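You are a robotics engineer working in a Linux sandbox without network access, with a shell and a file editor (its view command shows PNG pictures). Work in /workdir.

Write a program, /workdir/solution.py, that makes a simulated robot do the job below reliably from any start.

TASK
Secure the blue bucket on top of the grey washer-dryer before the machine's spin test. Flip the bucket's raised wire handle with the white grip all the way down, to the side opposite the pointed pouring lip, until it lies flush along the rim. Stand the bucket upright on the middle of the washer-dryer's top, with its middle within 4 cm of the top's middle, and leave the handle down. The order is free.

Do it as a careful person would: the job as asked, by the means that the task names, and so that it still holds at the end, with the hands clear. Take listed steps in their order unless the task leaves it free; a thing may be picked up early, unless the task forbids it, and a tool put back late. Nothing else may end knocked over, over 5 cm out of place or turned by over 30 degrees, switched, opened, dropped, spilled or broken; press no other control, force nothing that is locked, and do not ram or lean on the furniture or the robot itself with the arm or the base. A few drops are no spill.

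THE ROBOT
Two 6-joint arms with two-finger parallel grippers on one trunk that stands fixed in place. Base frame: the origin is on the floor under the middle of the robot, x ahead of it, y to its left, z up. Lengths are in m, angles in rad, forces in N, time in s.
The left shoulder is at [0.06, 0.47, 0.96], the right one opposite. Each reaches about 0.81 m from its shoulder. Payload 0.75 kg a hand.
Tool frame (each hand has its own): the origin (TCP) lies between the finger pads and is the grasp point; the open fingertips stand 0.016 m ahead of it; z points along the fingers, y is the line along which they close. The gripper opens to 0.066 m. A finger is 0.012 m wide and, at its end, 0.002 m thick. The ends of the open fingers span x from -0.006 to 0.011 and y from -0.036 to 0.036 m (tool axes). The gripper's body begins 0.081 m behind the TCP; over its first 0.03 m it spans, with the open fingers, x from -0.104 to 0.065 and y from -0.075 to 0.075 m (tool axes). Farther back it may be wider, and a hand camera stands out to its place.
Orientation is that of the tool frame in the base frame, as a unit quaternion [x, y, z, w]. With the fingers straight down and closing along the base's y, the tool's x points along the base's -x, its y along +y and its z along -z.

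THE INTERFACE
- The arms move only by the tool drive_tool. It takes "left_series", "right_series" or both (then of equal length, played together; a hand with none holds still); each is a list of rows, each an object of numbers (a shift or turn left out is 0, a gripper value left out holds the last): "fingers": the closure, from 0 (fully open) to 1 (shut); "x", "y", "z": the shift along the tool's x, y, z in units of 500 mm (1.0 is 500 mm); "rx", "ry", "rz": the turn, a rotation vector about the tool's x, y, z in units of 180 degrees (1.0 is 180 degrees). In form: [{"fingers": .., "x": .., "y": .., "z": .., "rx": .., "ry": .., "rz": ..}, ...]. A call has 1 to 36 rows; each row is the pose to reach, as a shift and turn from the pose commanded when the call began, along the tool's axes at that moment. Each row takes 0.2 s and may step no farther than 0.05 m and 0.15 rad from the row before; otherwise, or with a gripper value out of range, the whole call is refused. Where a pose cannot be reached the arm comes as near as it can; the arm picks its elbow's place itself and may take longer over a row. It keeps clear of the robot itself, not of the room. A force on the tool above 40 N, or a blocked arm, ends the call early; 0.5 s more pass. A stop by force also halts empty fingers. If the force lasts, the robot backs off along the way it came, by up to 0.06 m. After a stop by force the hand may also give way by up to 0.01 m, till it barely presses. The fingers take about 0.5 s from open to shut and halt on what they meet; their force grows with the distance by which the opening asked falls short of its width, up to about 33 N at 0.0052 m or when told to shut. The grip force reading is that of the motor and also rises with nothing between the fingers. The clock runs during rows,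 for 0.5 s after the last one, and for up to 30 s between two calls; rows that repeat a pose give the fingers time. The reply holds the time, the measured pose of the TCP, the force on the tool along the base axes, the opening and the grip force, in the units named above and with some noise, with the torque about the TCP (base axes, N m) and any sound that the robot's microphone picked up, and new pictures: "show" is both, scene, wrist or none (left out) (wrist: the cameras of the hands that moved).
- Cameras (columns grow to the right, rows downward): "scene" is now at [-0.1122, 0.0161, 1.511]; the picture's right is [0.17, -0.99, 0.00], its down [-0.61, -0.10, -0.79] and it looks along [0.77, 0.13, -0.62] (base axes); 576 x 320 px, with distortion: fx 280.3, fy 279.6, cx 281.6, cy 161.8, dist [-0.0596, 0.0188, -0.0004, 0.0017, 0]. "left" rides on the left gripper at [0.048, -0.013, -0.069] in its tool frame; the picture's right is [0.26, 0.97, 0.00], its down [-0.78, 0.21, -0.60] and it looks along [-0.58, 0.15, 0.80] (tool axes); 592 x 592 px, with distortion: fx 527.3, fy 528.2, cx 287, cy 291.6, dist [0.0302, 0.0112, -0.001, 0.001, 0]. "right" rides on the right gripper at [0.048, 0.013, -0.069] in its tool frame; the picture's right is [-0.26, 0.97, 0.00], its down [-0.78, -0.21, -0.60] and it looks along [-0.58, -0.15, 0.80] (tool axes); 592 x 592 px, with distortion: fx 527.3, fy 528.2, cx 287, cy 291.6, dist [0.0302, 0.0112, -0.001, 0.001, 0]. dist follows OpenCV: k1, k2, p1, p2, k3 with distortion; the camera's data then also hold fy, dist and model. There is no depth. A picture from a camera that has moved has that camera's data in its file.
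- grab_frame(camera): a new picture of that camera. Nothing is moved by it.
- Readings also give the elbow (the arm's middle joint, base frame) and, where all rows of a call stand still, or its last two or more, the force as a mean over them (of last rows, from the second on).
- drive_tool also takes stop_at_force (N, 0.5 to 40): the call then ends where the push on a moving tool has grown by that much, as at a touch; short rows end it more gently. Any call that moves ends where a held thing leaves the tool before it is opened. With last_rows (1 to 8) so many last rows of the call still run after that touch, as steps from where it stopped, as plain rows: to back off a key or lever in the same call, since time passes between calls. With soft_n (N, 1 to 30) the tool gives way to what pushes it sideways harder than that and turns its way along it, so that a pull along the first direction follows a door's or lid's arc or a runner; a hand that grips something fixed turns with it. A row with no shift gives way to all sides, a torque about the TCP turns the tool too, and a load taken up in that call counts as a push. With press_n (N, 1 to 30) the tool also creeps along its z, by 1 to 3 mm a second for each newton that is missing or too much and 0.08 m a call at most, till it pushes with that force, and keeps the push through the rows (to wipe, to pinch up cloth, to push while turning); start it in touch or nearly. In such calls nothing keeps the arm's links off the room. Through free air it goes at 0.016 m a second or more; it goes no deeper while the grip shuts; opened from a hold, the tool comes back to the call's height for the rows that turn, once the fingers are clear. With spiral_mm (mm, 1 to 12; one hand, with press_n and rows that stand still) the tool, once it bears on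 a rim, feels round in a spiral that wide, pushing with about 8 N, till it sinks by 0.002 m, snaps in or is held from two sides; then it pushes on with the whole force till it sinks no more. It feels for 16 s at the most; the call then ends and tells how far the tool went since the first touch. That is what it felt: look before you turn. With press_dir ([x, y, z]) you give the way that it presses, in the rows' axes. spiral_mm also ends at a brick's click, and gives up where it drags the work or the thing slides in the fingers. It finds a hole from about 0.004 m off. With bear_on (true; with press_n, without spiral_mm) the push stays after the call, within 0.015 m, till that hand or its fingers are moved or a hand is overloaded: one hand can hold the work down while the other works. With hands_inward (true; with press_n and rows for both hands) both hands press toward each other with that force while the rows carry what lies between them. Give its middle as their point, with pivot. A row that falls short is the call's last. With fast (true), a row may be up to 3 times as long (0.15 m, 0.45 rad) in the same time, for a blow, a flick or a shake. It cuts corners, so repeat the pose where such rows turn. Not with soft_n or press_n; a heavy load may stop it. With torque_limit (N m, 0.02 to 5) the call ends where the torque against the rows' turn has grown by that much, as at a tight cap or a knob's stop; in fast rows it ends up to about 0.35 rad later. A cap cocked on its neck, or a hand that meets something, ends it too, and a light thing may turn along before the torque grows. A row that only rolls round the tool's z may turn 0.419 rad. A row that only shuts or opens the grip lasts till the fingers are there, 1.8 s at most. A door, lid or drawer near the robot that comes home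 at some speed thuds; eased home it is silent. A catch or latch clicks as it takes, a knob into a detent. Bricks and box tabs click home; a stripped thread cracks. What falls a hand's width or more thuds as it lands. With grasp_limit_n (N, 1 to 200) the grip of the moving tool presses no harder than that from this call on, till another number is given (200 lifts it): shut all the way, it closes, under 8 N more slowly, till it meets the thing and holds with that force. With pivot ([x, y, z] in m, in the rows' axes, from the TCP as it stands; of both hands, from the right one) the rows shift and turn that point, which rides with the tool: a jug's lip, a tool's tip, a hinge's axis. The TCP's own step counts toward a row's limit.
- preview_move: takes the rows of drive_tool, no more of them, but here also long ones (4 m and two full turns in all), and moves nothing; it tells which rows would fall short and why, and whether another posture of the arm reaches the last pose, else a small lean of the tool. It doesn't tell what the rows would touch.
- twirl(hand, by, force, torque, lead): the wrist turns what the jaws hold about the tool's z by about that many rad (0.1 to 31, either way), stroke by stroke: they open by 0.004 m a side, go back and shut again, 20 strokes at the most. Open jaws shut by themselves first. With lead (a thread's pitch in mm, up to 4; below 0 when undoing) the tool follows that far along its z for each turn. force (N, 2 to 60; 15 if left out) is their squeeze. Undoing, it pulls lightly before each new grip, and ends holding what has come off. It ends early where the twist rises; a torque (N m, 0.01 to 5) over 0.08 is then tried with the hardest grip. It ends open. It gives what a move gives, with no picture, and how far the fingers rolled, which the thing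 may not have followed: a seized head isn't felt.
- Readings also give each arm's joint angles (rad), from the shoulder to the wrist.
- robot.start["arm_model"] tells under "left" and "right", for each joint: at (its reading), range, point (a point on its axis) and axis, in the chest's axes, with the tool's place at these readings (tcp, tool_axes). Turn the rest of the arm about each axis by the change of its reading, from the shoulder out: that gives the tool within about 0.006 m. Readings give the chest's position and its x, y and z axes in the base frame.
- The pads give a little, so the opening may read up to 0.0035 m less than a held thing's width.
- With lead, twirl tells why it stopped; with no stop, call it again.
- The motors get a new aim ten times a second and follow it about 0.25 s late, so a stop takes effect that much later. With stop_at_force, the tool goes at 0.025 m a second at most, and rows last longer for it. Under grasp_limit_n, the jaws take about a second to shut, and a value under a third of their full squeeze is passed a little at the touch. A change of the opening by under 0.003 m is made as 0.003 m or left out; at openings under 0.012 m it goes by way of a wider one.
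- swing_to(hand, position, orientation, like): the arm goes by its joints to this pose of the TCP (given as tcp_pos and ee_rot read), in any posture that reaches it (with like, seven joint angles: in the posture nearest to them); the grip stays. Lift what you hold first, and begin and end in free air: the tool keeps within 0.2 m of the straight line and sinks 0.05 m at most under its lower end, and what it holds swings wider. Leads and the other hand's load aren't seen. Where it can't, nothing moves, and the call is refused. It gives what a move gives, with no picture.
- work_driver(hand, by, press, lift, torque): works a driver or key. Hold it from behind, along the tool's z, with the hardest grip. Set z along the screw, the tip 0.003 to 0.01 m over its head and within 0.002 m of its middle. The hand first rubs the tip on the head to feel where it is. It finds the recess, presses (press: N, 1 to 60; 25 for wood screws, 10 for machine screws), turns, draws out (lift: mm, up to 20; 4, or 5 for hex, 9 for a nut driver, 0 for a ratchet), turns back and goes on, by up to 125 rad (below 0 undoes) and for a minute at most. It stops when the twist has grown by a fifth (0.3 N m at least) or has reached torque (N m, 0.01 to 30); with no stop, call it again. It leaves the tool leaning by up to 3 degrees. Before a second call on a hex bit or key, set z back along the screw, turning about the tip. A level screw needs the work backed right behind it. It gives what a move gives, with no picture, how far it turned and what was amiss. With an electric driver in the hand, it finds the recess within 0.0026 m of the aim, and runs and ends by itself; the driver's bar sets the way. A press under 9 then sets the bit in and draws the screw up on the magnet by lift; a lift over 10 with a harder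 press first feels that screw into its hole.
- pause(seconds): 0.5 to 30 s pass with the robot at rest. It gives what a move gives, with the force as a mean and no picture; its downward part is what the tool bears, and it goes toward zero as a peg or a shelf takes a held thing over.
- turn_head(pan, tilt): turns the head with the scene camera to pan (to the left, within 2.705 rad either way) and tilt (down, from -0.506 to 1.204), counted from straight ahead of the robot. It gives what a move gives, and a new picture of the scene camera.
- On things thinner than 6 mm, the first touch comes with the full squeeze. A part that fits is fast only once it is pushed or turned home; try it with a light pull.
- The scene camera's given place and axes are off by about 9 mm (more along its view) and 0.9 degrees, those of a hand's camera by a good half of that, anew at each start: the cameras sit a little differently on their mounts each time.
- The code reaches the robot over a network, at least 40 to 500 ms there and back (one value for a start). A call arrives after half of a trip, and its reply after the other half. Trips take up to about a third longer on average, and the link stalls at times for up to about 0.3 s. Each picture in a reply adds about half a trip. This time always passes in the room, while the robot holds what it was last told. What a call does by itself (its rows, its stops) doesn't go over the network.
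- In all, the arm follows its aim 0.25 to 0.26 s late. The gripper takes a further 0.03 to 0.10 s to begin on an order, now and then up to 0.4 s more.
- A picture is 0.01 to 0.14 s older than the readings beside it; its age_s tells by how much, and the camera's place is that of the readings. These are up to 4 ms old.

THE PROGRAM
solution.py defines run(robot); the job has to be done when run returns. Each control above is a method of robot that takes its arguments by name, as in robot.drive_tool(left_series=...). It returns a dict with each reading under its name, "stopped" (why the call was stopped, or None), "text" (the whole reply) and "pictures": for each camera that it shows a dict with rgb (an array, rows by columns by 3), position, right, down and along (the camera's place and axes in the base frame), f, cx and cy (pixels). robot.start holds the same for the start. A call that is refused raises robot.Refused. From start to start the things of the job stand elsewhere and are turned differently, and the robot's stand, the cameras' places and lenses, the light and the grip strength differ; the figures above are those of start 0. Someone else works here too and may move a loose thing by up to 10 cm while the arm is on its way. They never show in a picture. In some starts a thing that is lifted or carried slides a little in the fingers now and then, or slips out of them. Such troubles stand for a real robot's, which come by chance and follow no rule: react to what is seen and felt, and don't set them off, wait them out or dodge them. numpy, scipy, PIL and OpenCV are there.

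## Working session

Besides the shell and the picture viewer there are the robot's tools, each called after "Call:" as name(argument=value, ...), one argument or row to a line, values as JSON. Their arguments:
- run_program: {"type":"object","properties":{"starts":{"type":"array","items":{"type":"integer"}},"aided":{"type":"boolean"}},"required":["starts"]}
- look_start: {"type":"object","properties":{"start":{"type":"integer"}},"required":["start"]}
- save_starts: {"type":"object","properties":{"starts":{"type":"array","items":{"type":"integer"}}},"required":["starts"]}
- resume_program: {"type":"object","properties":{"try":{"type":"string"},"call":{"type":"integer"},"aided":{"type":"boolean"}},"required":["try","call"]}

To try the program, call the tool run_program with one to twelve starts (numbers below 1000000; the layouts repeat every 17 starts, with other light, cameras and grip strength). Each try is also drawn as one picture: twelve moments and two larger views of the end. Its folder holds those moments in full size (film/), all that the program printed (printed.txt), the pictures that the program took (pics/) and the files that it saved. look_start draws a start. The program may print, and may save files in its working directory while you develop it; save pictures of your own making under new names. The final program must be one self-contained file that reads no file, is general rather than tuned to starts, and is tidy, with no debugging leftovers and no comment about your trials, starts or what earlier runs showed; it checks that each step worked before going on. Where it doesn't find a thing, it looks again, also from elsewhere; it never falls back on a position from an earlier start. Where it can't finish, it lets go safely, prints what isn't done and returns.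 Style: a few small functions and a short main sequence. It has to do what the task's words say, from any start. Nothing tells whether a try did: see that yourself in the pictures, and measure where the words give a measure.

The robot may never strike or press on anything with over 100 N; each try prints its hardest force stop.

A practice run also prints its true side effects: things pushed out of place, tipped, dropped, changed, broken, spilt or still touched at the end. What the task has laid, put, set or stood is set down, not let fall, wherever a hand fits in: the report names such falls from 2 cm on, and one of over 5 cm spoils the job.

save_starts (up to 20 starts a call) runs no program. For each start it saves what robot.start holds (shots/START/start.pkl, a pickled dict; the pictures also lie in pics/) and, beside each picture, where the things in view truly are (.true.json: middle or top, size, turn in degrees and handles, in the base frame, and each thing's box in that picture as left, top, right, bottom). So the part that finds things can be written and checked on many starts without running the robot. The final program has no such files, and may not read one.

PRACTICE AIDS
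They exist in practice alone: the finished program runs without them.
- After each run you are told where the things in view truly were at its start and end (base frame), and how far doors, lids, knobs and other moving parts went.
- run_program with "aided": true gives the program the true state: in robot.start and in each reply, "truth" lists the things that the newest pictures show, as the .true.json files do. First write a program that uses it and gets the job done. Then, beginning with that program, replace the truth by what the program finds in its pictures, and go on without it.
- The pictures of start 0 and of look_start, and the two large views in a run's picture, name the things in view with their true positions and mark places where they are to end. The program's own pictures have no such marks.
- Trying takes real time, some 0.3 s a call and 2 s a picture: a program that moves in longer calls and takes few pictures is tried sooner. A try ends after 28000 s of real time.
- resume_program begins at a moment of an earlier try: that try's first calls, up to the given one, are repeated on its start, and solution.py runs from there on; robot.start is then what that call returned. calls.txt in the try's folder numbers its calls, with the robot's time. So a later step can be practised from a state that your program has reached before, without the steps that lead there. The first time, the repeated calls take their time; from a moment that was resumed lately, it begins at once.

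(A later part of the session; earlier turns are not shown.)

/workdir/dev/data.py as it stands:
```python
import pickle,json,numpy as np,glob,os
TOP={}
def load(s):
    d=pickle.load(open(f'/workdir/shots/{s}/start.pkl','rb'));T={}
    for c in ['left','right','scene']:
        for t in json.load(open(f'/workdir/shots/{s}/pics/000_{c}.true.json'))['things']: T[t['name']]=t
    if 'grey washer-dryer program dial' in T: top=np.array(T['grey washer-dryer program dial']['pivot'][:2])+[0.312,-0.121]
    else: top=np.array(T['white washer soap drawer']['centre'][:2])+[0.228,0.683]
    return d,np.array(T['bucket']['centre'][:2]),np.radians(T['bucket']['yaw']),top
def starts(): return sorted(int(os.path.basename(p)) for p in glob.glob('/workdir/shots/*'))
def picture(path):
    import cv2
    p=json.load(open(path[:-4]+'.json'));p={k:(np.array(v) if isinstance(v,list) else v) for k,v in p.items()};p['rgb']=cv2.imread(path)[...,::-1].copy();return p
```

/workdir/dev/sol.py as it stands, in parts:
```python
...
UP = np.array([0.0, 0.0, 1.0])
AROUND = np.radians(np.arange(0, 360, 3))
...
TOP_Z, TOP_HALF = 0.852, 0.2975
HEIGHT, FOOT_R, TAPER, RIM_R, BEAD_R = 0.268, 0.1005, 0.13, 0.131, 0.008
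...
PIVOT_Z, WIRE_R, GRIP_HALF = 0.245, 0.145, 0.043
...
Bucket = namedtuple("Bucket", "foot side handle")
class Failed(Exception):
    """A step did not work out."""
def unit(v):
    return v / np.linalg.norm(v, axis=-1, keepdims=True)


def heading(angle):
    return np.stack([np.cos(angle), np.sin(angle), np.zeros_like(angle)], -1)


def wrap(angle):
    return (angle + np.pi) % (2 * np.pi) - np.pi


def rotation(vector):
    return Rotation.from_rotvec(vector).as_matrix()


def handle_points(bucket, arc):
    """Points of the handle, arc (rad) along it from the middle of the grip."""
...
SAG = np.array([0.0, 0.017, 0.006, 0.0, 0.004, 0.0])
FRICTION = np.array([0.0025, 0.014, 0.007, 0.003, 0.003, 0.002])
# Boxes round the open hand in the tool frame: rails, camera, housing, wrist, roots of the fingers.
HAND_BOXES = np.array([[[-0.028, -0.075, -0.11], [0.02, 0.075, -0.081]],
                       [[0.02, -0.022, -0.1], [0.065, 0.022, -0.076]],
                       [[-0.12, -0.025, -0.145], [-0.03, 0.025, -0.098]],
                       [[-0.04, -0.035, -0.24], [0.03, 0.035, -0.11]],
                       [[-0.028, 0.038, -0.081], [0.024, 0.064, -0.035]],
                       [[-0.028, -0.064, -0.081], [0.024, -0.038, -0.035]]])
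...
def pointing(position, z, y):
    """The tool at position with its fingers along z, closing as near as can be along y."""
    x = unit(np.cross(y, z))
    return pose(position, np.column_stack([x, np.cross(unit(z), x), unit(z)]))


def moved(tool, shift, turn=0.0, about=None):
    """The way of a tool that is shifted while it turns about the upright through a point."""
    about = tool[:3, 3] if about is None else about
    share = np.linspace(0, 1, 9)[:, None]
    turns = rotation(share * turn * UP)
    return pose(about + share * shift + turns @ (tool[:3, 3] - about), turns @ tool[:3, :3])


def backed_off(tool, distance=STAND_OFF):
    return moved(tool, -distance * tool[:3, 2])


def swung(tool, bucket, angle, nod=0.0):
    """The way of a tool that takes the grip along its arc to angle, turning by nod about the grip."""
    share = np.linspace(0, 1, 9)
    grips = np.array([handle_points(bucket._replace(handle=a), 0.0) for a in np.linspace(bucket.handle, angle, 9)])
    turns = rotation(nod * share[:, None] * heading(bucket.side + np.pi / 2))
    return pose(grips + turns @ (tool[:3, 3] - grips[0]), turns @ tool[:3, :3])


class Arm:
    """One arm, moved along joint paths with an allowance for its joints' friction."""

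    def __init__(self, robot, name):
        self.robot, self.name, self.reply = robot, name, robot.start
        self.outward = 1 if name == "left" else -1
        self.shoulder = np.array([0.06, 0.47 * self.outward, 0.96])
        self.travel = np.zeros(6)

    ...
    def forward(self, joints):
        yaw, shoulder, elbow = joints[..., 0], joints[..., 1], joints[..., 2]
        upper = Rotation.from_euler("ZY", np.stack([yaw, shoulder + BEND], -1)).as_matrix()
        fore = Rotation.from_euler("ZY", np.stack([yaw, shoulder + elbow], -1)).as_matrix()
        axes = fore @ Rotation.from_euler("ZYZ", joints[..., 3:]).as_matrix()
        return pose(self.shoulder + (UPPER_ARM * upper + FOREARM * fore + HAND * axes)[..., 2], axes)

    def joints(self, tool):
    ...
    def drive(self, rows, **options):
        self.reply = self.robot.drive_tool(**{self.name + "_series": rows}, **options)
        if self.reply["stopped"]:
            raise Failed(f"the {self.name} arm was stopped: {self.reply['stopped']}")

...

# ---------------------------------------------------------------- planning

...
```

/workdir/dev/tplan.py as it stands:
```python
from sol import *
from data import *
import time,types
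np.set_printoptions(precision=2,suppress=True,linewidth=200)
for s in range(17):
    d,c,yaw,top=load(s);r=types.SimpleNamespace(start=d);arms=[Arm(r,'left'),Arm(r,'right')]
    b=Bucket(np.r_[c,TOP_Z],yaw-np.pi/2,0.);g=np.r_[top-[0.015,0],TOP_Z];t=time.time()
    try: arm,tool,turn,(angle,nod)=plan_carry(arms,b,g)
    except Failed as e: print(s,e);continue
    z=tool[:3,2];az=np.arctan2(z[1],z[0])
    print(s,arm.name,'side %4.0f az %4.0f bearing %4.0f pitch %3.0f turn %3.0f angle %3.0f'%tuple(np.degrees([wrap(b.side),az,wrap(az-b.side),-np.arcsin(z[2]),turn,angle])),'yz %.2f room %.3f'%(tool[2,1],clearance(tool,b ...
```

```bash
cd /workdir/dev; cat see.py move.py > sol.py; python tplan.py; ls ../runs/010_start3 ../runs/010_start3/pics; python - <<'E'
from data import *
d,c,yaw,top=load(0)
print(d['arm_model']['left'])
for s in range(17):
    d,c,yaw,top=load(s); print(s,c,round(np.degrees(yaw)),top.round(3))
E
```

```text
0 left side -162 az    0 bearing  162 pitch  -0 turn   0 angle  60 yz 1.00 room 0.038 [-1.07  0.33  1.18  1.54  1.07  0.07] [-0.58  0.37  1.11  1.45  0.59  0.15] 2.3s
1 left side  114 az  -64 bearing -178 pitch  -7 turn   0 angle  60 yz -0.99 room 0.043 [-0.63  0.25  1.38 -1.92  0.52  0.33] [-0.27  0.59  0.84 -1.61  0.84 -0.09] 1.7s
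2 left side -103 az  -96 bearing    7 pitch  -0 turn  15 angle  55 yz -1.00 room 0.042 [-0.33  0.27  1.28 -1.56  1.35 -0.03] [-0.04  0.52  0.87 -1.54  1.38 -0.18] 1.3s
3 left side -174 az   -7 bearing  167 pitch  -7 turn -15 angle  60 yz 0.99 room 0.040 [-1.2   0.46  1.05  1.68  1.08  0.03] [-0.83  0.64  0.75  1.47  0.44  0.2 ] 2.0s
4 left side -119 az  -72 bearing   47 pitch  15 turn  15 angle  25 yz 0.93 room 0.029 [-0.4   0.59  0.59 -0.99  1.06  2.77] [-0.24  0.3   1.06 -1.03  0.89  2.9 ] 0.4s
5 left side   63 az -100 bearing -163 pitch  -0 turn  30 angle  60 yz -1.00 room 0.038 [-0.48  0.43  1.03 -1.54  1.27 -0.12] [-0.17  0.39  1.09 -1.52  1.06 -0.11] 2.1s
6 left side  -31 az   -9 bearing   22 pitch   7 turn   0 angle  40 yz 0.99 room 0.035 [-0.93  0.1   1.43  1.36  0.79  0.23] [-0.58  0.17  1.33  1.16  0.47  0.45] 2.0s
7 left side -110 az  -88 bearing   22 pitch  -0 turn  30 angle  25 yz -1.00 room 0.035 [-0.41  0.37  1.12 -1.53  1.13 -0.09] [-0.43  0.39  1.08 -1.43  0.59 -0.17] 1.1s
8 left side -104 az  -82 bearing   22 pitch  -0 turn  30 angle  25 yz -1.00 room 0.035 [-0.3   0.42  1.05 -1.52  1.13 -0.12] [-0.23  0.41  1.06 -1.45  0.69 -0.16] 0.9s
9 left side  -18 az   -6 bearing   12 pitch  -0 turn   0 angle  25 yz 1.00 room 0.038 [-1.18  0.36  1.13  1.53  1.08  0.09] [-0.7   0.29  1.24  1.51  0.6   0.07] 2.1s
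10 left side  -95 az  -78 bearing   17 pitch  -0 turn   0 angle  55 yz -1.00 room 0.038 [-0.28  0.14  1.46 -1.58  1.08  0.03] [-0.15  0.5   0.92 -1.51  1.22 -0.17] 1.3s
11 left side   60 az -103 bearing -163 pitch  -0 turn  30 angle  60 yz -1.00 room 0.038 [-0.47  0.45  1.   -1.54  1.33 -0.13] [-0.16  0.43  1.03 -1.52  1.12 -0.13] 1.8s
12 left side -127 az  -85 bearing   42 pitch  15 turn  30 angle  40 yz 0.94 room 0.032 [-0.48  0.57  0.62 -1.08  1.18  2.82] [-0.35  0.35  0.99 -0.9   0.78  2.71] 1.0s
13 left side -126 az -104 bearing   22 pitch  -7 turn  30 angle  25 yz -0.99 room 0.032 [-0.27  0.57  0.87 -1.69  1.53 -0.18] [-0.16  0.44  1.09 -1.69  1.13 -0.04] 0.8s
14 left side -131 az    6 bearing  137 pitch  -0 turn -30 angle  60 yz -1.00 room 0.023 [-1.01  0.76  0.44  1.4   1.14 -2.74] [-0.67  0.32  1.2   1.36  0.25 -2.93] 0.6s
15 left side -124 az  -82 bearing   42 pitch   7 turn  30 angle  25 yz 0.99 room 0.028 [-0.41  0.71  0.47 -1.22  1.12  2.74] [-0.26  0.23  1.25 -1.26  0.68  2.96] 0.3s
16 left side -123 az -101 bearing   22 pitch  -0 turn  30 angle  40 yz -1.00 room 0.035 [-0.44  0.52  0.87 -1.53  1.32 -0.18] [-0.27  0.45  0.99 -1.48  0.98 -0.15] 1.3s
../runs/010_start3:
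calls.txt
film
film.png
log.txt
pics
printed.txt
solution.py

../runs/010_start3/pics:
000_left.json
000_left.png
000_right.json
000_right.png
000_scene.json
000_scene.png
001_scene.json
001_scene.png
006_scene.json
006_scene.png
012_scene.json
012_scene.png
017_scene.json
017_scene.png
021_scene.json
021_scene.png
024_scene.json
024_scene.png
026_scene.json
026_scene.png
030_scene.json
030_scene.png
{'at': [-0.00209, -0.33737, 0.0, 1.58563, 0.00227, 1.90049, -0.00279], 'range': [[-3.05433, 3.05433], [-1.81514, 1.22173], [0.0, 0.0], [0.03491, 3.10669], [-3.05433, 3.05433], [-1.8326, 2.19911], [-3.05433, 3.05433]], 'point': [[0.06, 0.47, -0.048], [0.06, 0.47, 0.0], [0.06, 0.47, 0.0], [0.0169, 0.4699, 0.3028], [0.2066, 0.4703, 0.3662], [0.3014, 0.4705, 0.3979], [0.3007, 0.4703, 0.2932]], 'axis': [[0.0, 0.0, -1.0], [-0.0022, 1.0, 0.0], [0.0, 0.0, 0.0], [-0.0022, 1.0, 0.0], [-0.9484, -0.0021, -0.317], [-0.0015, 1.0, -0.0021], [0.0072, 0.0021, 1.0]], 'slides': [False, False, False, False, False, False, False], 'tcp': [0.3001, 0.4701, 0.1982], 'tool_axes': [[-1.0, 0.0006, 0.0064], [0.0005, 1.0, -0.0021], [-0.0064, -0.0021, -1.0]]}
0 [0.466 0.072] -72 [0.651 0.215]
1 [0.49  0.047] -156 [0.651 0.165]
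2 [0.453 0.142] -13 [0.601 0.265]
3 [ 0.421 -0.006] -84 [0.601 0.015]
4 [0.571 0.106] -29 [0.601 0.215]
5 [0.45  0.065] 153 [0.601 0.215]
6 [0.476 0.128] 59 [0.601 0.215]
7 [0.491 0.097] -20 [0.601 0.115]
8 [0.539 0.143] -14 [0.651 0.215]
9 [0.422 0.023] 72 [0.601 0.165]
10 [0.483 0.174] -5 [0.601 0.215]
11 [0.447 0.07 ] 150 [0.601 0.215]
12 [0.513 0.064] -37 [0.601 0.165]
13 [0.507 0.154] -36 [0.601 0.215]
14 [0.531 0.041] -41 [0.601 0.115]
15 [0.56  0.079] -34 [0.601 0.215]
16 [0.473 0.072] -33 [0.601 0.165]
```

View /workdir/runs/010_start3/film.png

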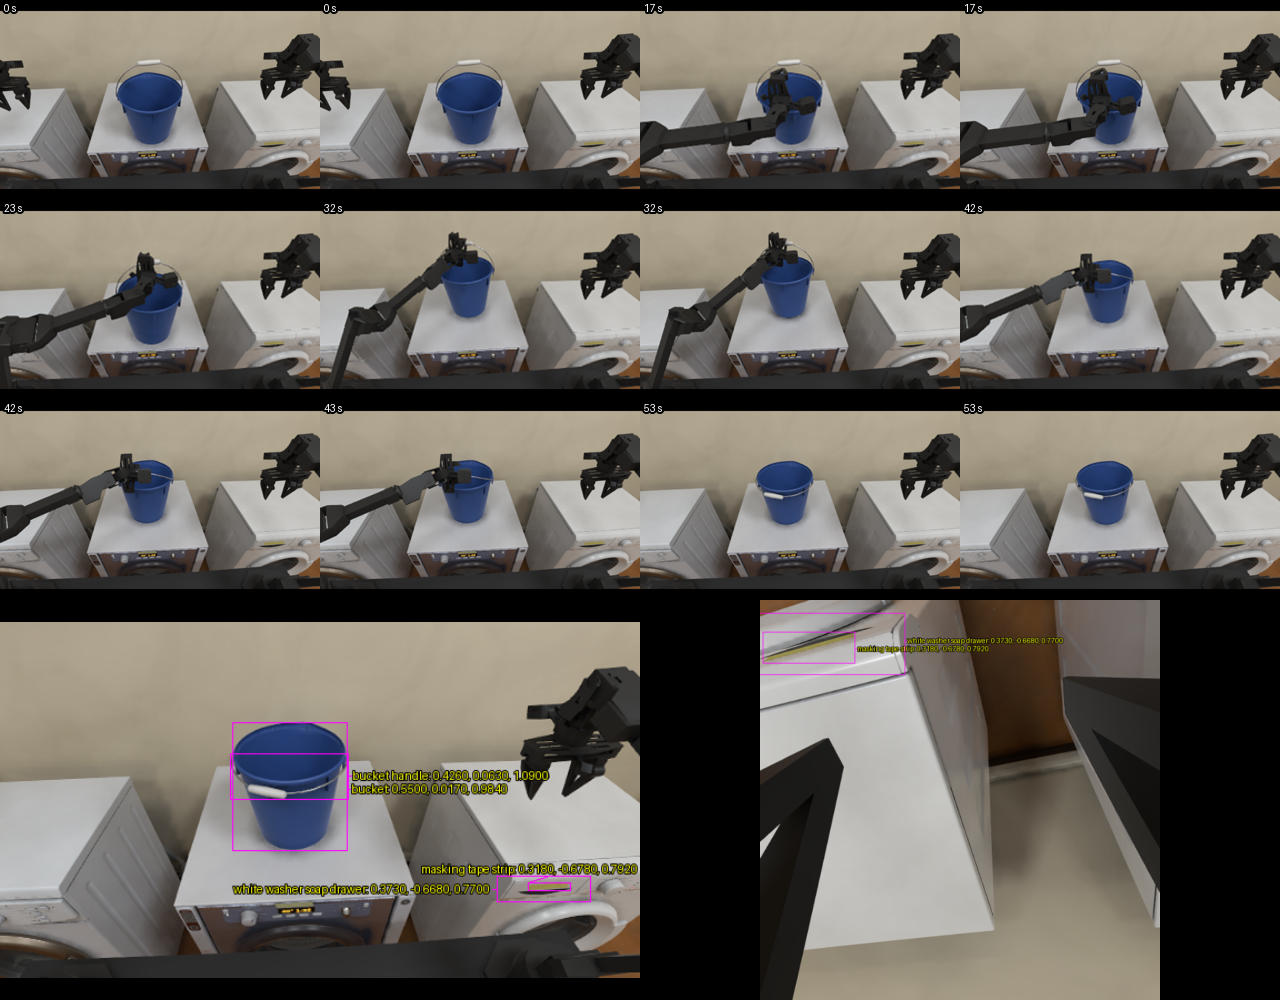

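```bash
cd /workdir; cat runs/010_start3/calls.txt | cut -c1-200; cat runs/010_start3/printed.txt; cat dev/e1.py | head -60
```

```text
1 0.3 s grab_frame
2 11.8 s drive_tool
3 17.4 s drive_tool
4 17.5 s grab_frame
5 20.3 s drive_tool
6 21.4 s drive_tool
7 22.7 s drive_tool
8 24.3 s drive_tool
9 24.4 s grab_frame
10 26.4 s drive_tool
11 28.8 s drive_tool
12 32.0 s drive_tool
13 32.1 s grab_frame
14 34.0 s drive_tool
15 35.7 s drive_tool
16 36.7 s drive_tool
17 36.8 s grab_frame
18 41.8 s drive_tool
19 41.9 s grab_frame
20 43.1 s drive_tool
21 43.2 s grab_frame
22 46.0 s drive_tool
23 52.9 s drive_tool
24 53.0 s grab_frame
def run(robot):
    L=Arm(robot,'left'); Rr=Arm(robot,'right')
    print(robot.start['truth'])
    h=truth(robot.start,'bucket handle'); g=np.array(h['handles'][0]); a=unit(h['axis'])
    # show the left gripper to the cameras
    z=aim(np.radians(-75),np.radians(15))
    L.swing([0.15,0.02,1.3],frame(z,np.cross(UP,z)))
    print(L.r['text'])
    robot.turn_head(pan=0.3,tilt=0.6)
    zr=aim(np.radians(80),np.radians(30))
    Rr.swing([0.15,-0.15,1.25],frame(zr,np.cross(UP,zr)))
    robot.grab_frame(camera='right')
    L.path([(L.p,frame(z,UP))],show='both'); print(L.r['text'])
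    robot.grab_frame(camera='right')
    L.path([(L.p,frame(z,UP+np.cross(UP,z)))],show='scene')
    L.path([(L.p,frame(z,-UP+np.cross(UP,z)))],show='scene')
    Rr.swing([0.3,-0.3,1.2],frame(aim(np.radians(65),np.radians(45)),heading(np.radians(155))))
    robot.turn_head(pan=0.25,tilt=0.6)
    az=np.arctan2(g[1]-0.47,g[0]-0.06)
    z=aim(az,np.radians(20)); y=np.cross(z,a); y*=np.sign(y[2])
    R=frame(z,y)
    L.swing(g-0.12*z,R)
    L.path([(g-0.08*z,R)],show='both',tag='pre')
    L.path([(g+0.005*z,R)],show='both',tag='in',step=0.015)
    robot.grab_frame(camera='right')
    L.path([(L.p,R)],fingers=1,hold=3,show='both',tag='shut')
    for i in range(5):
        L.path([(L.p+0.01*UP,R)],step=0.005,hold=2,show='scene',tag='lift')
    robot.grab_frame(camera='right')
    for i in range(5):
        L.path([(L.p-0.01*UP,R)],step=0.005,hold=2,show='scene',tag='lower')
    f=np.cross(a,UP); p0=L.p
    for th in [10,20,30]:
        t=np.radians(th)
        L.path([(p0+0.146*(f*np.sin(t)+UP*(np.cos(t)-1)),R)],step=0.005,hold=2,show='scene',tag='arc%d'%th,grasp_limit_n=3)
    L.path([(L.p,R)],fingers=0,hold=3,show='both',tag='open')
    robot.grab_frame(camera='right')
    L.path([(L.p-0.06*z,R)],show='both',tag='back')
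```

```bash
cd /workdir/dev; cat > e5.py <<'E'

def run(robot):
    global SAG, FRICTION
    arm = Arm(robot, "left"); out = []
    cmd = arm.joints(arm.tool)
    def go(q):
        nonlocal cmd
        n = int(max(np.abs(q - cmd) @ [1, 1, 1, 1, 1, 1] / 0.1, np.abs(q - cmd) @ [.8, .8, .5, .2, .2, 0] / 0.04)) + 1
        qs = np.linspace(cmd, q, n + 1); P = arm.forward(np.vstack([qs, q]))
        for f in range(0, len(P) - 1, 36):
            steps = np.linalg.inv(P[f]) @ P[f + 1:f + 37]
            values = np.c_[steps[:, :3, 3] / 0.5, Rotation.from_matrix(steps[:, :3, :3]).as_rotvec() / np.pi]
            arm.drive([dict(zip(("x", "y", "z", "rx", "ry", "rz"), row)) for row in values.tolist()])
        cmd = q.copy()
        out.append(np.r_[q, q - arm.joints(arm.tool), arm.reply['left_ft_force']])
    try:
        for sh, el in [(-0.3, 1.6), (0.1, 1.45), (0.35, 1.1), (0.6, 0.7), (0.7, 0.5)]:
            q = np.array([0.0, sh, el, 0.0 if sh < 0.3 else 1.5, 0.6, 0.0])
            go(q + 0.06 * np.array([-1, -1, 1, -1, -1, -1]))
            go(q)
            go(q + 0.06 * np.array([1, 1, -1, 1, 1, 1]))
            go(q)
    except Failed as e:
        print(e)
    np.save('cal.npy', np.array(out))
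E
cat sol.py e5.py > ../solution.py
```

```text
(no output)
```

Call:
run_program(
  starts=[0,1,3,9,14,15],
  aided=true,
)

```text
start 0: the program ran to its end; ended at 41 s after 20 calls; force stops 0; side effects: none; picture: runs/011_start0/film.png
truly, at the start (base frame, m): bucket handle middle [0.466, 0.072, 1.23], turned to 0.0 degrees (shut 93.0, open -93.0); bucket middle [0.466, 0.072, 0.984], turned -72.0 degrees; grey washer-dryer power button middle [0.337, 0.391, 0.817], slid to -0.0 (shut 0.0, open 0.002); masking tape strip middle [0.368, -0.478, 0.792], turned -90.0 degrees; grey washer-dryer program dial middle [0.327, 0.336, 0.797], turned to 45.0 degrees (shut 0.0, open 315.0); white washer soap drawer middle [0.423, -0.468, 0.77], slid to 0.0 (shut 0.0, open 0.17); masking tape strip middle [0.338, 0.221, 0.831], turned -90.0 degrees; white washer program dial middle [0.358, -0.669, 0.777], turned to 108.0 degrees (shut 0.0, open 324.0)
truly, at the end (base frame, m): bucket handle middle [0.466, 0.072, 1.23], turned to 0.0 degrees (shut 93.0, open -93.0); bucket middle [0.466, 0.072, 0.984], turned -72.0 degrees; masking tape strip middle [0.368, -0.478, 0.792], turned -90.0 degrees; white washer soap drawer middle [0.423, -0.468, 0.77], slid to 0.0 (shut 0.0, open 0.17); white washer program dial middle [0.358, -0.669, 0.777], turned to 108.0 degrees (shut 0.0, open 324.0)
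truly, parts that move: bucket handle turns from 93 (shut) to -93 (open) degrees: 0 at the start, 0 to 0 on the way, 0 at the end; grey washer-dryer power button slides from 0 (shut) to 2 (open) mm: -0 at the start, -0 to -0 on the way, -0 at the end; grey washer-dryer program dial turns from 0 (shut) to 315 (open) degrees: 45 at the start, 45 to 45 on the way, 45 at the end; white washer soap drawer slides from 0 (shut) to 170 (open) mm: 0 at the start, 0 to 0 on the way, 0 at the end; white washer program dial turns from 0 (shut) to 324 (open) degrees: 108 at the start, 108 to 108 on the way, 108 at the end

start 1: the program ran to its end; ended at 47 s after 20 calls; force stops 0; side effects: none; picture: runs/011_start1/film.png
truly, at the start (base frame, m): bucket handle middle [0.49, 0.047, 1.23], turned to 0.0 degrees (shut 93.0, open -93.0); bucket middle [0.49, 0.047, 0.984], turned -156.0 degrees; grey washer-dryer power button middle [0.337, 0.341, 0.817], slid to -0.0 (shut 0.0, open 0.002); masking tape strip middle [0.368, -0.528, 0.792], turned -90.0 degrees; grey washer-dryer program dial middle [0.327, 0.286, 0.797], turned to 45.0 degrees (shut 0.0, open 315.0); white washer soap drawer middle [0.423, -0.518, 0.77], slid to 0.0 (shut 0.0, open 0.17); masking tape strip middle [0.338, 0.171, 0.831], turned -90.0 degrees
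truly, at the end (base frame, m): bucket handle middle [0.49, 0.047, 1.23], turned to 0.0 degrees (shut 93.0, open -93.0); bucket middle [0.49, 0.047, 0.984], turned -156.0 degrees; masking tape strip middle [0.368, -0.528, 0.792], turned -90.0 degrees; white washer soap drawer middle [0.423, -0.518, 0.77], slid to 0.0 (shut 0.0, open 0.17)
truly, parts that move: bucket handle turns from 93 (shut) to -93 (open) degrees: 0 at the start, 0 to 0 on the way, 0 at the end; grey washer-dryer power button slides from 0 (shut) to 2 (open) mm: -0 at the start, -0 to -0 on the way, -0 at the end; grey washer-dryer program dial turns from 0 (shut) to 315 (open) degrees: 45 at the start, 45 to 45 on the way, 45 at the end; white washer soap drawer slides from 0 (shut) to 170 (open) mm: 0 at the start, 0 to 0 on the way, 0 at the end

start 3: the program ran to its end; ended at 40 s after 20 calls; force stops 0; side effects: none; picture: runs/011_start3/film.png
truly, at the start (base frame, m): bucket handle middle [0.421, -0.006, 1.23], turned to 0.0 degrees (shut 93.0, open -93.0); bucket middle [0.421, -0.006, 0.984], turned -84.0 degrees; slim washer power button middle [0.326, 0.679, 0.801], slid to -0.0 (shut 0.0, open 0.002); masking tape strip middle [0.318, -0.678, 0.792], turned -90.0 degrees; slim washer prewash button middle [0.326, 0.713, 0.799], slid to -0.0 (shut 0.0, open 0.002); white washer soap drawer middle [0.373, -0.668, 0.77], slid to 0.0 (shut 0.0, open 0.17)
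truly, at the end (base frame, m): bucket handle middle [0.421, -0.006, 1.23], turned to 0.0 degrees (shut 93.0, open -93.0); bucket middle [0.421, -0.006, 0.984], turned -84.0 degrees; masking tape strip middle [0.318, -0.678, 0.792], turned -90.0 degrees; white washer soap drawer middle [0.373, -0.668, 0.77], slid to 0.0 (shut 0.0, open 0.17)
truly, parts that move: bucket handle turns from 93 (shut) to -93 (open) degrees: 0 at the start, 0 to 0 on the way, 0 at the end; slim washer power button slides from 0 (shut) to 2 (open) mm: -0 at the start, -0 to -0 on the way, -0 at the end; slim washer prewash button slides from 0 (shut) to 2 (open) mm: -0 at the start, -0 to -0 on the way, -0 at the end; white washer soap drawer slides from 0 (shut) to 170 (open) mm: 0 at the start, 0 to 0 on the way, 0 at the end

start 9: the program ran to its end; ended at 46 s after 20 calls; force stops 0; side effects: none; picture: runs/011_start9/film.png
truly, at the start (base frame, m): bucket handle middle [0.422, 0.023, 1.23], turned to 0.0 degrees (shut 93.0, open -93.0); bucket middle [0.422, 0.023, 0.984], turned 72.0 degrees; masking tape strip middle [0.318, -0.528, 0.792], turned -90.0 degrees; white washer soap drawer middle [0.373, -0.518, 0.77], slid to 0.0 (shut 0.0, open 0.17); grey washer-dryer program dial middle [0.277, 0.286, 0.797], turned to 45.0 degrees (shut 0.0, open 315.0); masking tape strip middle [0.288, 0.171, 0.831], turned -90.0 degrees
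truly, at the end (base frame, m): bucket handle middle [0.422, 0.023, 1.23], turned to 0.0 degrees (shut 93.0, open -93.0); bucket middle [0.422, 0.023, 0.984], turned 72.0 degrees; masking tape strip middle [0.318, -0.528, 0.792], turned -90.0 degrees; white washer soap drawer middle [0.373, -0.518, 0.77], slid to 0.0 (shut 0.0, open 0.17)
truly, parts that move: bucket handle turns from 93 (shut) to -93 (open) degrees: 0 at the start, 0 to 0 on the way, 0 at the end; white washer soap drawer slides from 0 (shut) to 170 (open) mm: 0 at the start, 0 to 0 on the way, 0 at the end; grey washer-dryer program dial turns from 0 (shut) to 315 (open) degrees: 45 at the start, 45 to 45 on the way, 45 at the end

start 14: the program ran to its end; ended at 40 s after 20 calls; force stops 0; side effects: none; picture: runs/011_start14/film.png
truly, at the start (base frame, m): bucket handle middle [0.531, 0.041, 1.23], turned to 0.0 degrees (shut 93.0, open -93.0); bucket middle [0.531, 0.041, 0.984], turned -41.0 degrees; masking tape strip middle [0.318, -0.578, 0.792], turned -90.0 degrees; white washer soap drawer middle [0.373, -0.568, 0.77], slid to 0.0 (shut 0.0, open 0.17); grey washer-dryer program dial middle [0.277, 0.236, 0.797], turned to 45.0 degrees (shut 0.0, open 315.0)
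truly, at the end (base frame, m): bucket handle middle [0.531, 0.041, 1.23], turned to 0.0 degrees (shut 93.0, open -93.0); bucket middle [0.531, 0.041, 0.984], turned -41.0 degrees; masking tape strip middle [0.318, -0.578, 0.792], turned -90.0 degrees; white washer soap drawer middle [0.373, -0.568, 0.77], slid to 0.0 (shut 0.0, open 0.17)
truly, parts that move: bucket handle turns from 93 (shut) to -93 (open) degrees: 0 at the start, 0 to 0 on the way, 0 at the end; white washer soap drawer slides from 0 (shut) to 170 (open) mm: 0 at the start, 0 to 0 on the way, 0 at the end; grey washer-dryer program dial turns from 0 (shut) to 315 (open) degrees: 45 at the start, 45 to 45 on the way, 45 at the end

start 15: the program ran to its end; ended at 43 s after 20 calls; force stops 0; side effects: none; picture: runs/011_start15/film.png
truly, at the start (base frame, m): bucket handle middle [0.56, 0.079, 1.23], turned to 0.0 degrees (shut 93.0, open -93.0); bucket middle [0.56, 0.079, 0.984], turned -34.0 degrees; grey washer-dryer top top [0.601, 0.215, 0.852], turned -90.0 degrees; masking tape strip middle [0.318, -0.478, 0.792], turned -90.0 degrees; grey washer-dryer program dial middle [0.277, 0.336, 0.797], turned to 45.0 degrees (shut 0.0, open 315.0); white washer soap drawer middle [0.373, -0.468, 0.77], slid to 0.0 (shut 0.0, open 0.17); masking tape strip middle [0.288, 0.221, 0.831], turned -90.0 degrees; white washer program dial middle [0.308, -0.669, 0.777], turned to 108.0 degrees (shut 0.0, open 324.0)
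truly, at the end (base frame, m): bucket handle middle [0.56, 0.079, 1.23], turned to 0.0 degrees (shut 93.0, open -93.0); bucket middle [0.56, 0.079, 0.984], turned -34.0 degrees; grey washer-dryer top top [0.601, 0.215, 0.852], turned -90.0 degrees; masking tape strip middle [0.318, -0.478, 0.792], turned -90.0 degrees; white washer soap drawer middle [0.373, -0.468, 0.77], slid to 0.0 (shut 0.0, open 0.17); white washer program dial middle [0.308, -0.669, 0.777], turned to 108.0 degrees (shut 0.0, open 324.0)
truly, parts that move: bucket handle turns from 93 (shut) to -93 (open) degrees: 0 at the start, 0 to 0 on the way, 0 at the end; grey washer-dryer program dial turns from 0 (shut) to 315 (open) degrees: 45 at the start, 45 to 45 on the way, 45 at the end; white washer soap drawer slides from 0 (shut) to 170 (open) mm: 0 at the start, 0 to 0 on the way, 0 at the end; white washer program dial turns from 0 (shut) to 324 (open) degrees: 108 at the start, 108 to 108 on the way, 108 at the end
```

```bash
cd /workdir/dev; python - <<'E'
import numpy as np,glob
np.set_printoptions(precision=1,suppress=True,linewidth=200)
for f in sorted(glob.glob('../runs/011*/cal.npy')):
    a=np.load(f).reshape(5,4,-1);print(f)
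    for p in a:
        lag=p[:,6:12]*1e3
        print('  q',p[1,1:3].round(2),'half',np.abs(lag[1]-lag[3])/2,'mid',(lag[1]+lag[3])/2,'F',p[1,12:],p[3,12:])
E
```

```text
../runs/011_start0/cal.npy
  q [-0.3  1.6] half [ 0.2 18.4 14.1  6.3  8.7  0.1] mid [-0.4 -6.8 -5.9  0.6 -0.5 -0.6] F [-11.5  -1.5 -13.6] [15.9  0.6 12.1]
  q [0.1 1.4] half [ 0.7 20.8  9.5  7.6  3.5  4.4] mid [  0.1 -14.7  -0.8  -2.5  -5.4   2.5] F [-17.9   0.   -9.8] [22.1  0.8  7. ]
  q [0.3 1.1] half [ 2.7 22.8  8.8  1.7  4.6  3.5] mid [ -0.5 -18.9   0.4  14.2   0.6  -8.7] F [-21.1   0.   -7. ] [25.8 -0.5  4.8]
  q [0.6 0.7] half [ 2.3 21.3  2.1 11.7  4.8  5. ] mid [ -0.5 -24.5   7.   17.    2.  -17.9] F [-27.2   1.5  -7.6] [33.  -0.4  4.2]
  q [0.7 0.5] half [ 0.9 24.   6.   4.1  6.8  2.2] mid [ -1.  -31.5  19.5  24.3  -0.1 -28.1] F [-2.9 -0.9  1.6] [29.6 -1.1  2. ]
../runs/011_start1/cal.npy
  q [-0.3  1.6] half [ 1.9 14.   6.7  1.1  3.5  1.5] mid [-1.6 -6.8 -7.4  2.1  3.2 -0.1] F [-11.6  -1.5 -12.9] [14.6 -0.3 11.1]
  q [0.1 1.4] half [ 2.3 18.5  7.9  0.4  5.   3.3] mid [  1.5 -14.1  -3.7  -7.8   0.5   6.7] F [-17.8  -0.3 -10.1] [21.1  0.7  7.6]
  q [0.3 1.1] half [ 0.7 18.8  4.3  5.4  5.1  0.2] mid [  0.8 -20.4   2.2   4.9  -2.3  -3.3] F [-14.4   0.5  -4. ] [19.1 -0.2  2.9]
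  q [0.6 0.7] half [ 2.  22.6  8.9  0.8  6.7  3.1] mid [ -1.5 -20.9   4.7  16.4   3.9 -16.3] F [-23.2   0.6  -5.9] [29.8 -0.1  3.9]
  q [0.7 0.5] half [ 1.2 27.8 15.3  2.4  6.4  6.9] mid [  2.1 -29.9  17.6  22.   -5.6 -23. ] F [-22.6   1.9  -6. ] [25.5 -1.1  0.5]
../runs/011_start14/cal.npy
  q [-0.3  1.6] half [ 1.3 16.6 10.1  0.7  5.7  1.6] mid [-0.1 -7.7 -2.3 -1.3 -4.   0.4] F [-11.5  -1.1 -11.6] [14.5  2.  10.5]
  q [0.1 1.4] half [ 0.1 18.6  7.2  9.2  3.4  4.7] mid [ -0.3 -17.9   3.1   5.2  -8.8  -5.3] F [-16.   -0.2  -8.4] [20.   1.6  6. ]
  q [0.3 1.1] half [ 2.1 18.9  0.7 10.1  0.2  5.9] mid [  2.7 -22.6   8.4  19.1  -4.8 -17.8] F [-19.8   0.2  -6.9] [25.6 -1.6  5.6]
  q [0.6 0.7] half [ 2.5 25.8 10.9  0.7  4.2  3.2] mid [  1.2 -28.    8.4  10.7  -3.6  -8.7] F [-25.    1.7  -6.9] [30.8  0.   5.9]
  q [0.7 0.5] half [ 1.  23.   6.6  2.8  7.4  1.9] mid [  0.2 -34.8  25.4  34.8  -2.2 -35.8] F [-21.9   1.6  -4.2] [27.9 -1.7  1.7]
../runs/011_start15/cal.npy
  q [-0.3  1.6] half [ 3.1 17.1  8.   1.9  1.6  5.2] mid [-0.9 -8.4 -3.2  1.8 -1.  -0.4] F [ -9.9  -2.  -11.3] [12.8  2.1  9.9]
  q [0.1 1.4] half [ 2.5 18.2  6.6  2.1  5.4  3.6] mid [  1.1 -15.9   0.8   1.4  -8.    2.6] F [-15.4  -0.7  -8.6] [19.6 -0.2  5.8]
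  q [0.3 1.1] half [ 2.5 25.2 16.1  7.2  2.7 12.3] mid [  1.3 -22.5   8.6  16.4  -3.2 -15.1] F [-18.5   0.3  -6.5] [24.1 -1.5  4. ]
  q [0.6 0.7] half [ 4.2 18.6  3.1  6.6  0.8  7.4] mid [  0.4 -28.1  11.4  14.8  -4.5 -15.3] F [-24.6   0.9  -7.6] [17.1  0.1 -0.6]
  q [0.7 0.5] half [ 2.9 26.4  9.   1.5  4.8  3. ] mid [ -0.  -34.1  24.   30.3  -1.  -30.7] F [-14.9   1.2  -1.8] [21.  -0.1 -0.4]
../runs/011_start3/cal.npy
  q [-0.3  1.6] half [ 1.3 18.  13.1  1.2  8.7  2. ] mid [-3.8 -7.6  0.1  5.8 -7.9 -7.5] F [-10.6  -0.1 -10.7] [14.2  1.1 11. ]
  q [0.1 1.4] half [ 0.1 21.3 10.7  8.7  4.2  5.8] mid [ -0.6 -12.8  -4.5   1.6  -3.7  -0.3] F [-15.9  -1.5  -8.4] [20.2  1.   6.3]
  q [0.3 1.1] half [ 0.3 27.7 17.5  1.3  9.4  8. ] mid [ -2.4 -18.6   1.5  14.1   2.2 -10.9] F [-19.7  -0.9  -5.1] [22.9 -0.3  4. ]
  q [0.6 0.7] half [ 4.4 22.5  7.9  0.4  1.6  4.1] mid [ -0.1 -27.9  13.9  15.6  -6.1 -19.1] F [-23.9   0.7  -6.2] [29.3 -0.6  5.3]
  q [0.7 0.5] half [ 0.2 21.4  0.   5.1  7.6  3.4] mid [ -0.  -34.5  24.3  29.6  -5.  -28. ] F [-23.9   0.2  -3.3] [25.7 -0.6  2.5]
../runs/011_start9/cal.npy
  q [-0.3  1.6] half [ 3.4 15.4  8.4  3.8  1.6  6.3] mid [ 1.5 -9.9 -1.2 -1.6 -3.7  1. ] F [-12.   -1.3 -11.1] [12.  -1.1  9.2]
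  q [0.1 1.4] half [ 1.  19.9  7.1  8.7  0.6  4.7] mid [ -1.9 -13.1  -2.8   0.3  -1.9   1.3] F [-16.2  -0.7  -8.2] [20.3  0.2  6.7]
  q [0.3 1.1] half [ 3.4 21.2  9.8  1.4  0.6  7.7] mid [ -0.4 -16.8  -3.5   2.7  -0.5  -2.4] F [-20.2   0.3  -6. ] [24.6 -0.2  5. ]
  q [0.6 0.7] half [ 2.4 26.6 12.6  0.8  2.7  5. ] mid [  1.6 -25.1   5.8  10.8  -4.   -9. ] F [-24.7  -0.3  -6.6] [19.6  0.1  0.2]
  q [0.7 0.5] half [ 4.5 17.9  0.4  0.9  2.6  2.2] mid [ -0.2 -33.8  24.7  27.3   0.6 -32.7] F [-22.8   0.8  -4.9] [-1.4  1.  -6.2]
```

```bash
cd /workdir/dev; cp move.py move_gripcarry.py; python - <<'E'
s=open('move.py').read()
a=s.index('def swung('); b=s.index('class Arm:')
s=s[:a]+s[b:]
s=s.replace("FRICTION = np.array([0.0025, 0.014, 0.007, 0.003, 0.003, 0.002])","FRICTION = np.array([0.0025, 0.02, 0.008, 0.003, 0.004, 0.002])")
s=s[:s.index('# ---------------------------------------------------------------- planning')]
open('arm.py','w').write(s)
E
cat > plan.py <<'E'
# ---------------------------------------------------------------- planning

POKE, RUN_UP, FOLLOW_THROUGH = 0.025, 0.04, 0.055
PINCH_DEPTH, LIFT = 0.022, 0.02


def clearance(tools, bucket):
    """The least distance from the hand's body, at these poses, to the handle and the rim."""
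    rim = bucket.foot + HEIGHT * UP + (RIM_R + BEAD_R) * heading(AROUND[::2])
    points = np.vstack([rim, handle_points(bucket, np.linspace(-1.6, 1.6, 33))])
    local = ((points - tools[:, None, :3, 3]) @ tools[:, :3, :3])[:, :, None]
    return np.linalg.norm(local - np.clip(local, HAND_BOXES[:, 0], HAND_BOXES[:, 1]), axis=-1).min()


def sweeps(bucket):
    """Ways of the shut fingers that cross the handle from the lip's side, each with its merit."""
    ahead, pivot = heading(bucket.side), bucket.foot + PIVOT_Z * UP
    for arc, bearing, pitch in product(*map(np.radians, ([0, 12, -12, 30, -30, 45, -45], range(-90, 91, 15), [10, 20, 30, 40]))):
        touch = handle_points(bucket._replace(handle=0.0), arc)
        z = heading(bucket.side + bearing) * np.cos(pitch) - UP * np.sin(pitch)
        crossing = z @ unit(pivot - touch)
        run_up = RUN_UP + 0.04 * z @ ahead
        for roll in np.radians([0, 45, -45, 90, -90]) if crossing > 0.45 else []:
            tool = pointing(touch + POKE * z - run_up * ahead, z, rotation(roll * z) @ np.cross(z, UP))
            yield moved(tool, (run_up + FOLLOW_THROUGH) * ahead), 2 * min(crossing, 0.7) - abs(arc) - 0.2 * abs(roll)


def plan_flip(arms, bucket):
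    plans = []
    for arm, (way, merit) in product(arms, sweeps(bucket)):
        entry = backed_off(way[0])
        ease = arm.ease(np.vstack([entry, way, backed_off(way[-1])]))
        if ease > 0:
            room = min(clearance(entry, bucket),
                       *(clearance(way[-3:], bucket._replace(handle=angle)) for angle in (0.6, 0.9, 1.2, 1.5)))
            if room > 0.015:
                plans.append((merit + 2 * ease + 40 * min(room, 0.035), arm, way))
    if not plans:
        raise Failed("no arm can reach the handle")
    return max(plans, key=lambda plan: plan[0])[1:]


def rim_pinch(foot, bearing, lean, slant, sign):
    out = heading(bearing)
    wall = -UP * np.cos(lean) - out * np.sin(lean)
    along = np.cross(UP, out)
    z = wall * np.cos(slant) + along * np.sin(slant)
    return pointing(foot + RIM_R * out + (HEIGHT - BEAD_R) * UP + (PINCH_DEPTH - BEAD_R) * wall, z, sign * np.cross(wall, along))
E
cat see.py arm.py plan.py > sol.py
cat > tplan.py <<'E'
from sol import *
from data import *
import time,types
np.set_printoptions(precision=2,suppress=True,linewidth=200)
for s in range(17):
    d,c,yaw,top=load(s);r=types.SimpleNamespace(start=d);arms=[Arm(r,'left'),Arm(r,'right')]
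    b=Bucket(np.r_[c,TOP_Z],yaw-np.pi/2,0.);g=np.r_[top-[0.013,0],TOP_Z];t=time.time()
    try: arm,way=plan_flip(arms,b)
    except Failed as e: print(s,e);continue
    tool=way[0];z=tool[:3,2];az=np.arctan2(z[1],z[0])
    arc=np.arcsin((tool[:3,3]-POKE*z-b.foot)@heading(b.side+np.pi/2)/WIRE_R)
    print(s,arm.name,'side %4.0f az %4.0f bearing %4.0f pitch %3.0f arc %3.0f'%tuple(np.degrees([wrap(b.side),az,wrap(az-b.side),-np.arcsin(z[2]),arc])),'xz %.2f room %.3f'%(tool[2,0],clearance(way[:1],b)),arm.joints(tool),arm.joints(way[-1]),'%.1fs'%(time.time()-t))
E
python tplan.py
```

```text
0 left side -162 az  -87 bearing   75 pitch  30 arc -30 xz 0.61 room 0.019 [-0.37  0.38  0.87 -0.93  1.39 -2.85] [-0.54  0.08  1.31 -0.89  1.18 -2.85] 0.5s
1 right side  114 az   69 bearing  -45 pitch  30 arc  45 xz 0.87 room 0.049 [0.73 0.19 1.23 0.58 0.81 2.47] [0.98 0.41 0.91 0.27 0.81 2.83] 0.5s
2 left side -103 az  -73 bearing   30 pitch  40 arc -12 xz 0.77 room 0.050 [-0.36  0.07  1.17 -0.67  1.34 -2.27] [-0.67  0.21  0.98 -0.48  1.22 -2.55] 0.8s
3 left side -174 az  -99 bearing   75 pitch  10 arc -30 xz 0.70 room 0.020 [-0.49  0.48  0.9  -1.33  1.28 -2.6 ] [-0.63  0.15  1.4  -1.37  1.11 -2.47] 0.5s
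4 left side -119 az  -74 bearing   45 pitch  40 arc -45 xz 0.77 room 0.044 [-0.31  0.3   0.99 -0.71  1.34 -2.18] [-0.58  0.27  1.03 -0.58  1.17 -2.39] 0.6s
5 left side   63 az    3 bearing  -60 pitch  20 arc  30 xz 0.66 room 0.034 [-1.27  0.35  1.01  1.17  1.41  2.64] [-1.06  0.07  1.4   1.15  1.18  2.62] 0.6s
6 left side  -31 az  -46 bearing  -15 pitch  30 arc  -0 xz 0.61 room 0.062 [-0.67 -0.12  1.48 -0.17  0.75 -2.16] [-0.63  0.37  0.82 -0.19  0.92 -2.16] 0.7s
7 left side -110 az  -80 bearing   30 pitch  40 arc -30 xz 0.77 room 0.055 [-0.4   0.16  1.11 -0.72  1.36 -2.18] [-0.7   0.26  0.97 -0.55  1.23 -2.44] 0.7s
8 left side -104 az  -74 bearing   30 pitch  40 arc -30 xz 0.77 room 0.055 [-0.29  0.21  1.05 -0.72  1.38 -2.19] [-0.58  0.31  0.9  -0.56  1.25 -2.44] 0.7s
9 right side  -18 az   27 bearing   45 pitch  40 arc -30 xz 0.77 room 0.042 [ 1.17  0.25  0.99 -0.55  1.22 -2.44] [ 0.9   0.37  0.8  -0.36  1.17 -2.71] 0.8s
10 left side  -95 az  -65 bearing   30 pitch  40 arc -12 xz 0.77 room 0.050 [-0.3   0.05  1.19 -0.63  1.29 -2.32] [-0.6   0.22  0.95 -0.43  1.2  -2.61] 0.7s
11 left side   60 az    0 bearing  -60 pitch  40 arc  45 xz 0.77 room 0.031 [-1.24  0.24  1.08  0.81  1.49  1.98] [-1.    0.01  1.39  0.74  1.27  2.09] 0.5s
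12 left side -127 az  -82 bearing   45 pitch  40 arc -45 xz 0.77 room 0.044 [-0.39  0.25  1.07 -0.74  1.35 -2.12] [-0.67  0.2   1.14 -0.61  1.17 -2.33] 0.5s
13 left side -126 az  -81 bearing   45 pitch  30 arc -30 xz 0.61 room 0.046 [-0.18  0.19  1.15 -0.98  1.41 -2.72] [-0.47  0.06  1.33 -0.88  1.15 -2.86] 0.6s
14 left side -131 az  -71 bearing   60 pitch  40 arc -45 xz 0.77 room 0.031 [-0.46  0.29  1.   -0.61  1.21 -2.34] [-0.72  0.23  1.09 -0.45  1.06 -2.56] 0.5s
15 left side -124 az  -64 bearing   60 pitch  40 arc -45 xz 0.77 room 0.031 [-0.41  0.25  1.07 -0.58  1.16 -2.38] [-0.67  0.22  1.1  -0.4   1.03 -2.63] 0.5s
16 left side -123 az  -78 bearing   45 pitch  40 arc -30 xz 0.77 room 0.042 [-0.46  0.18  1.08 -0.67  1.31 -2.25] [-0.75  0.19  1.06 -0.5   1.16 -2.5 ] 0.6s
```

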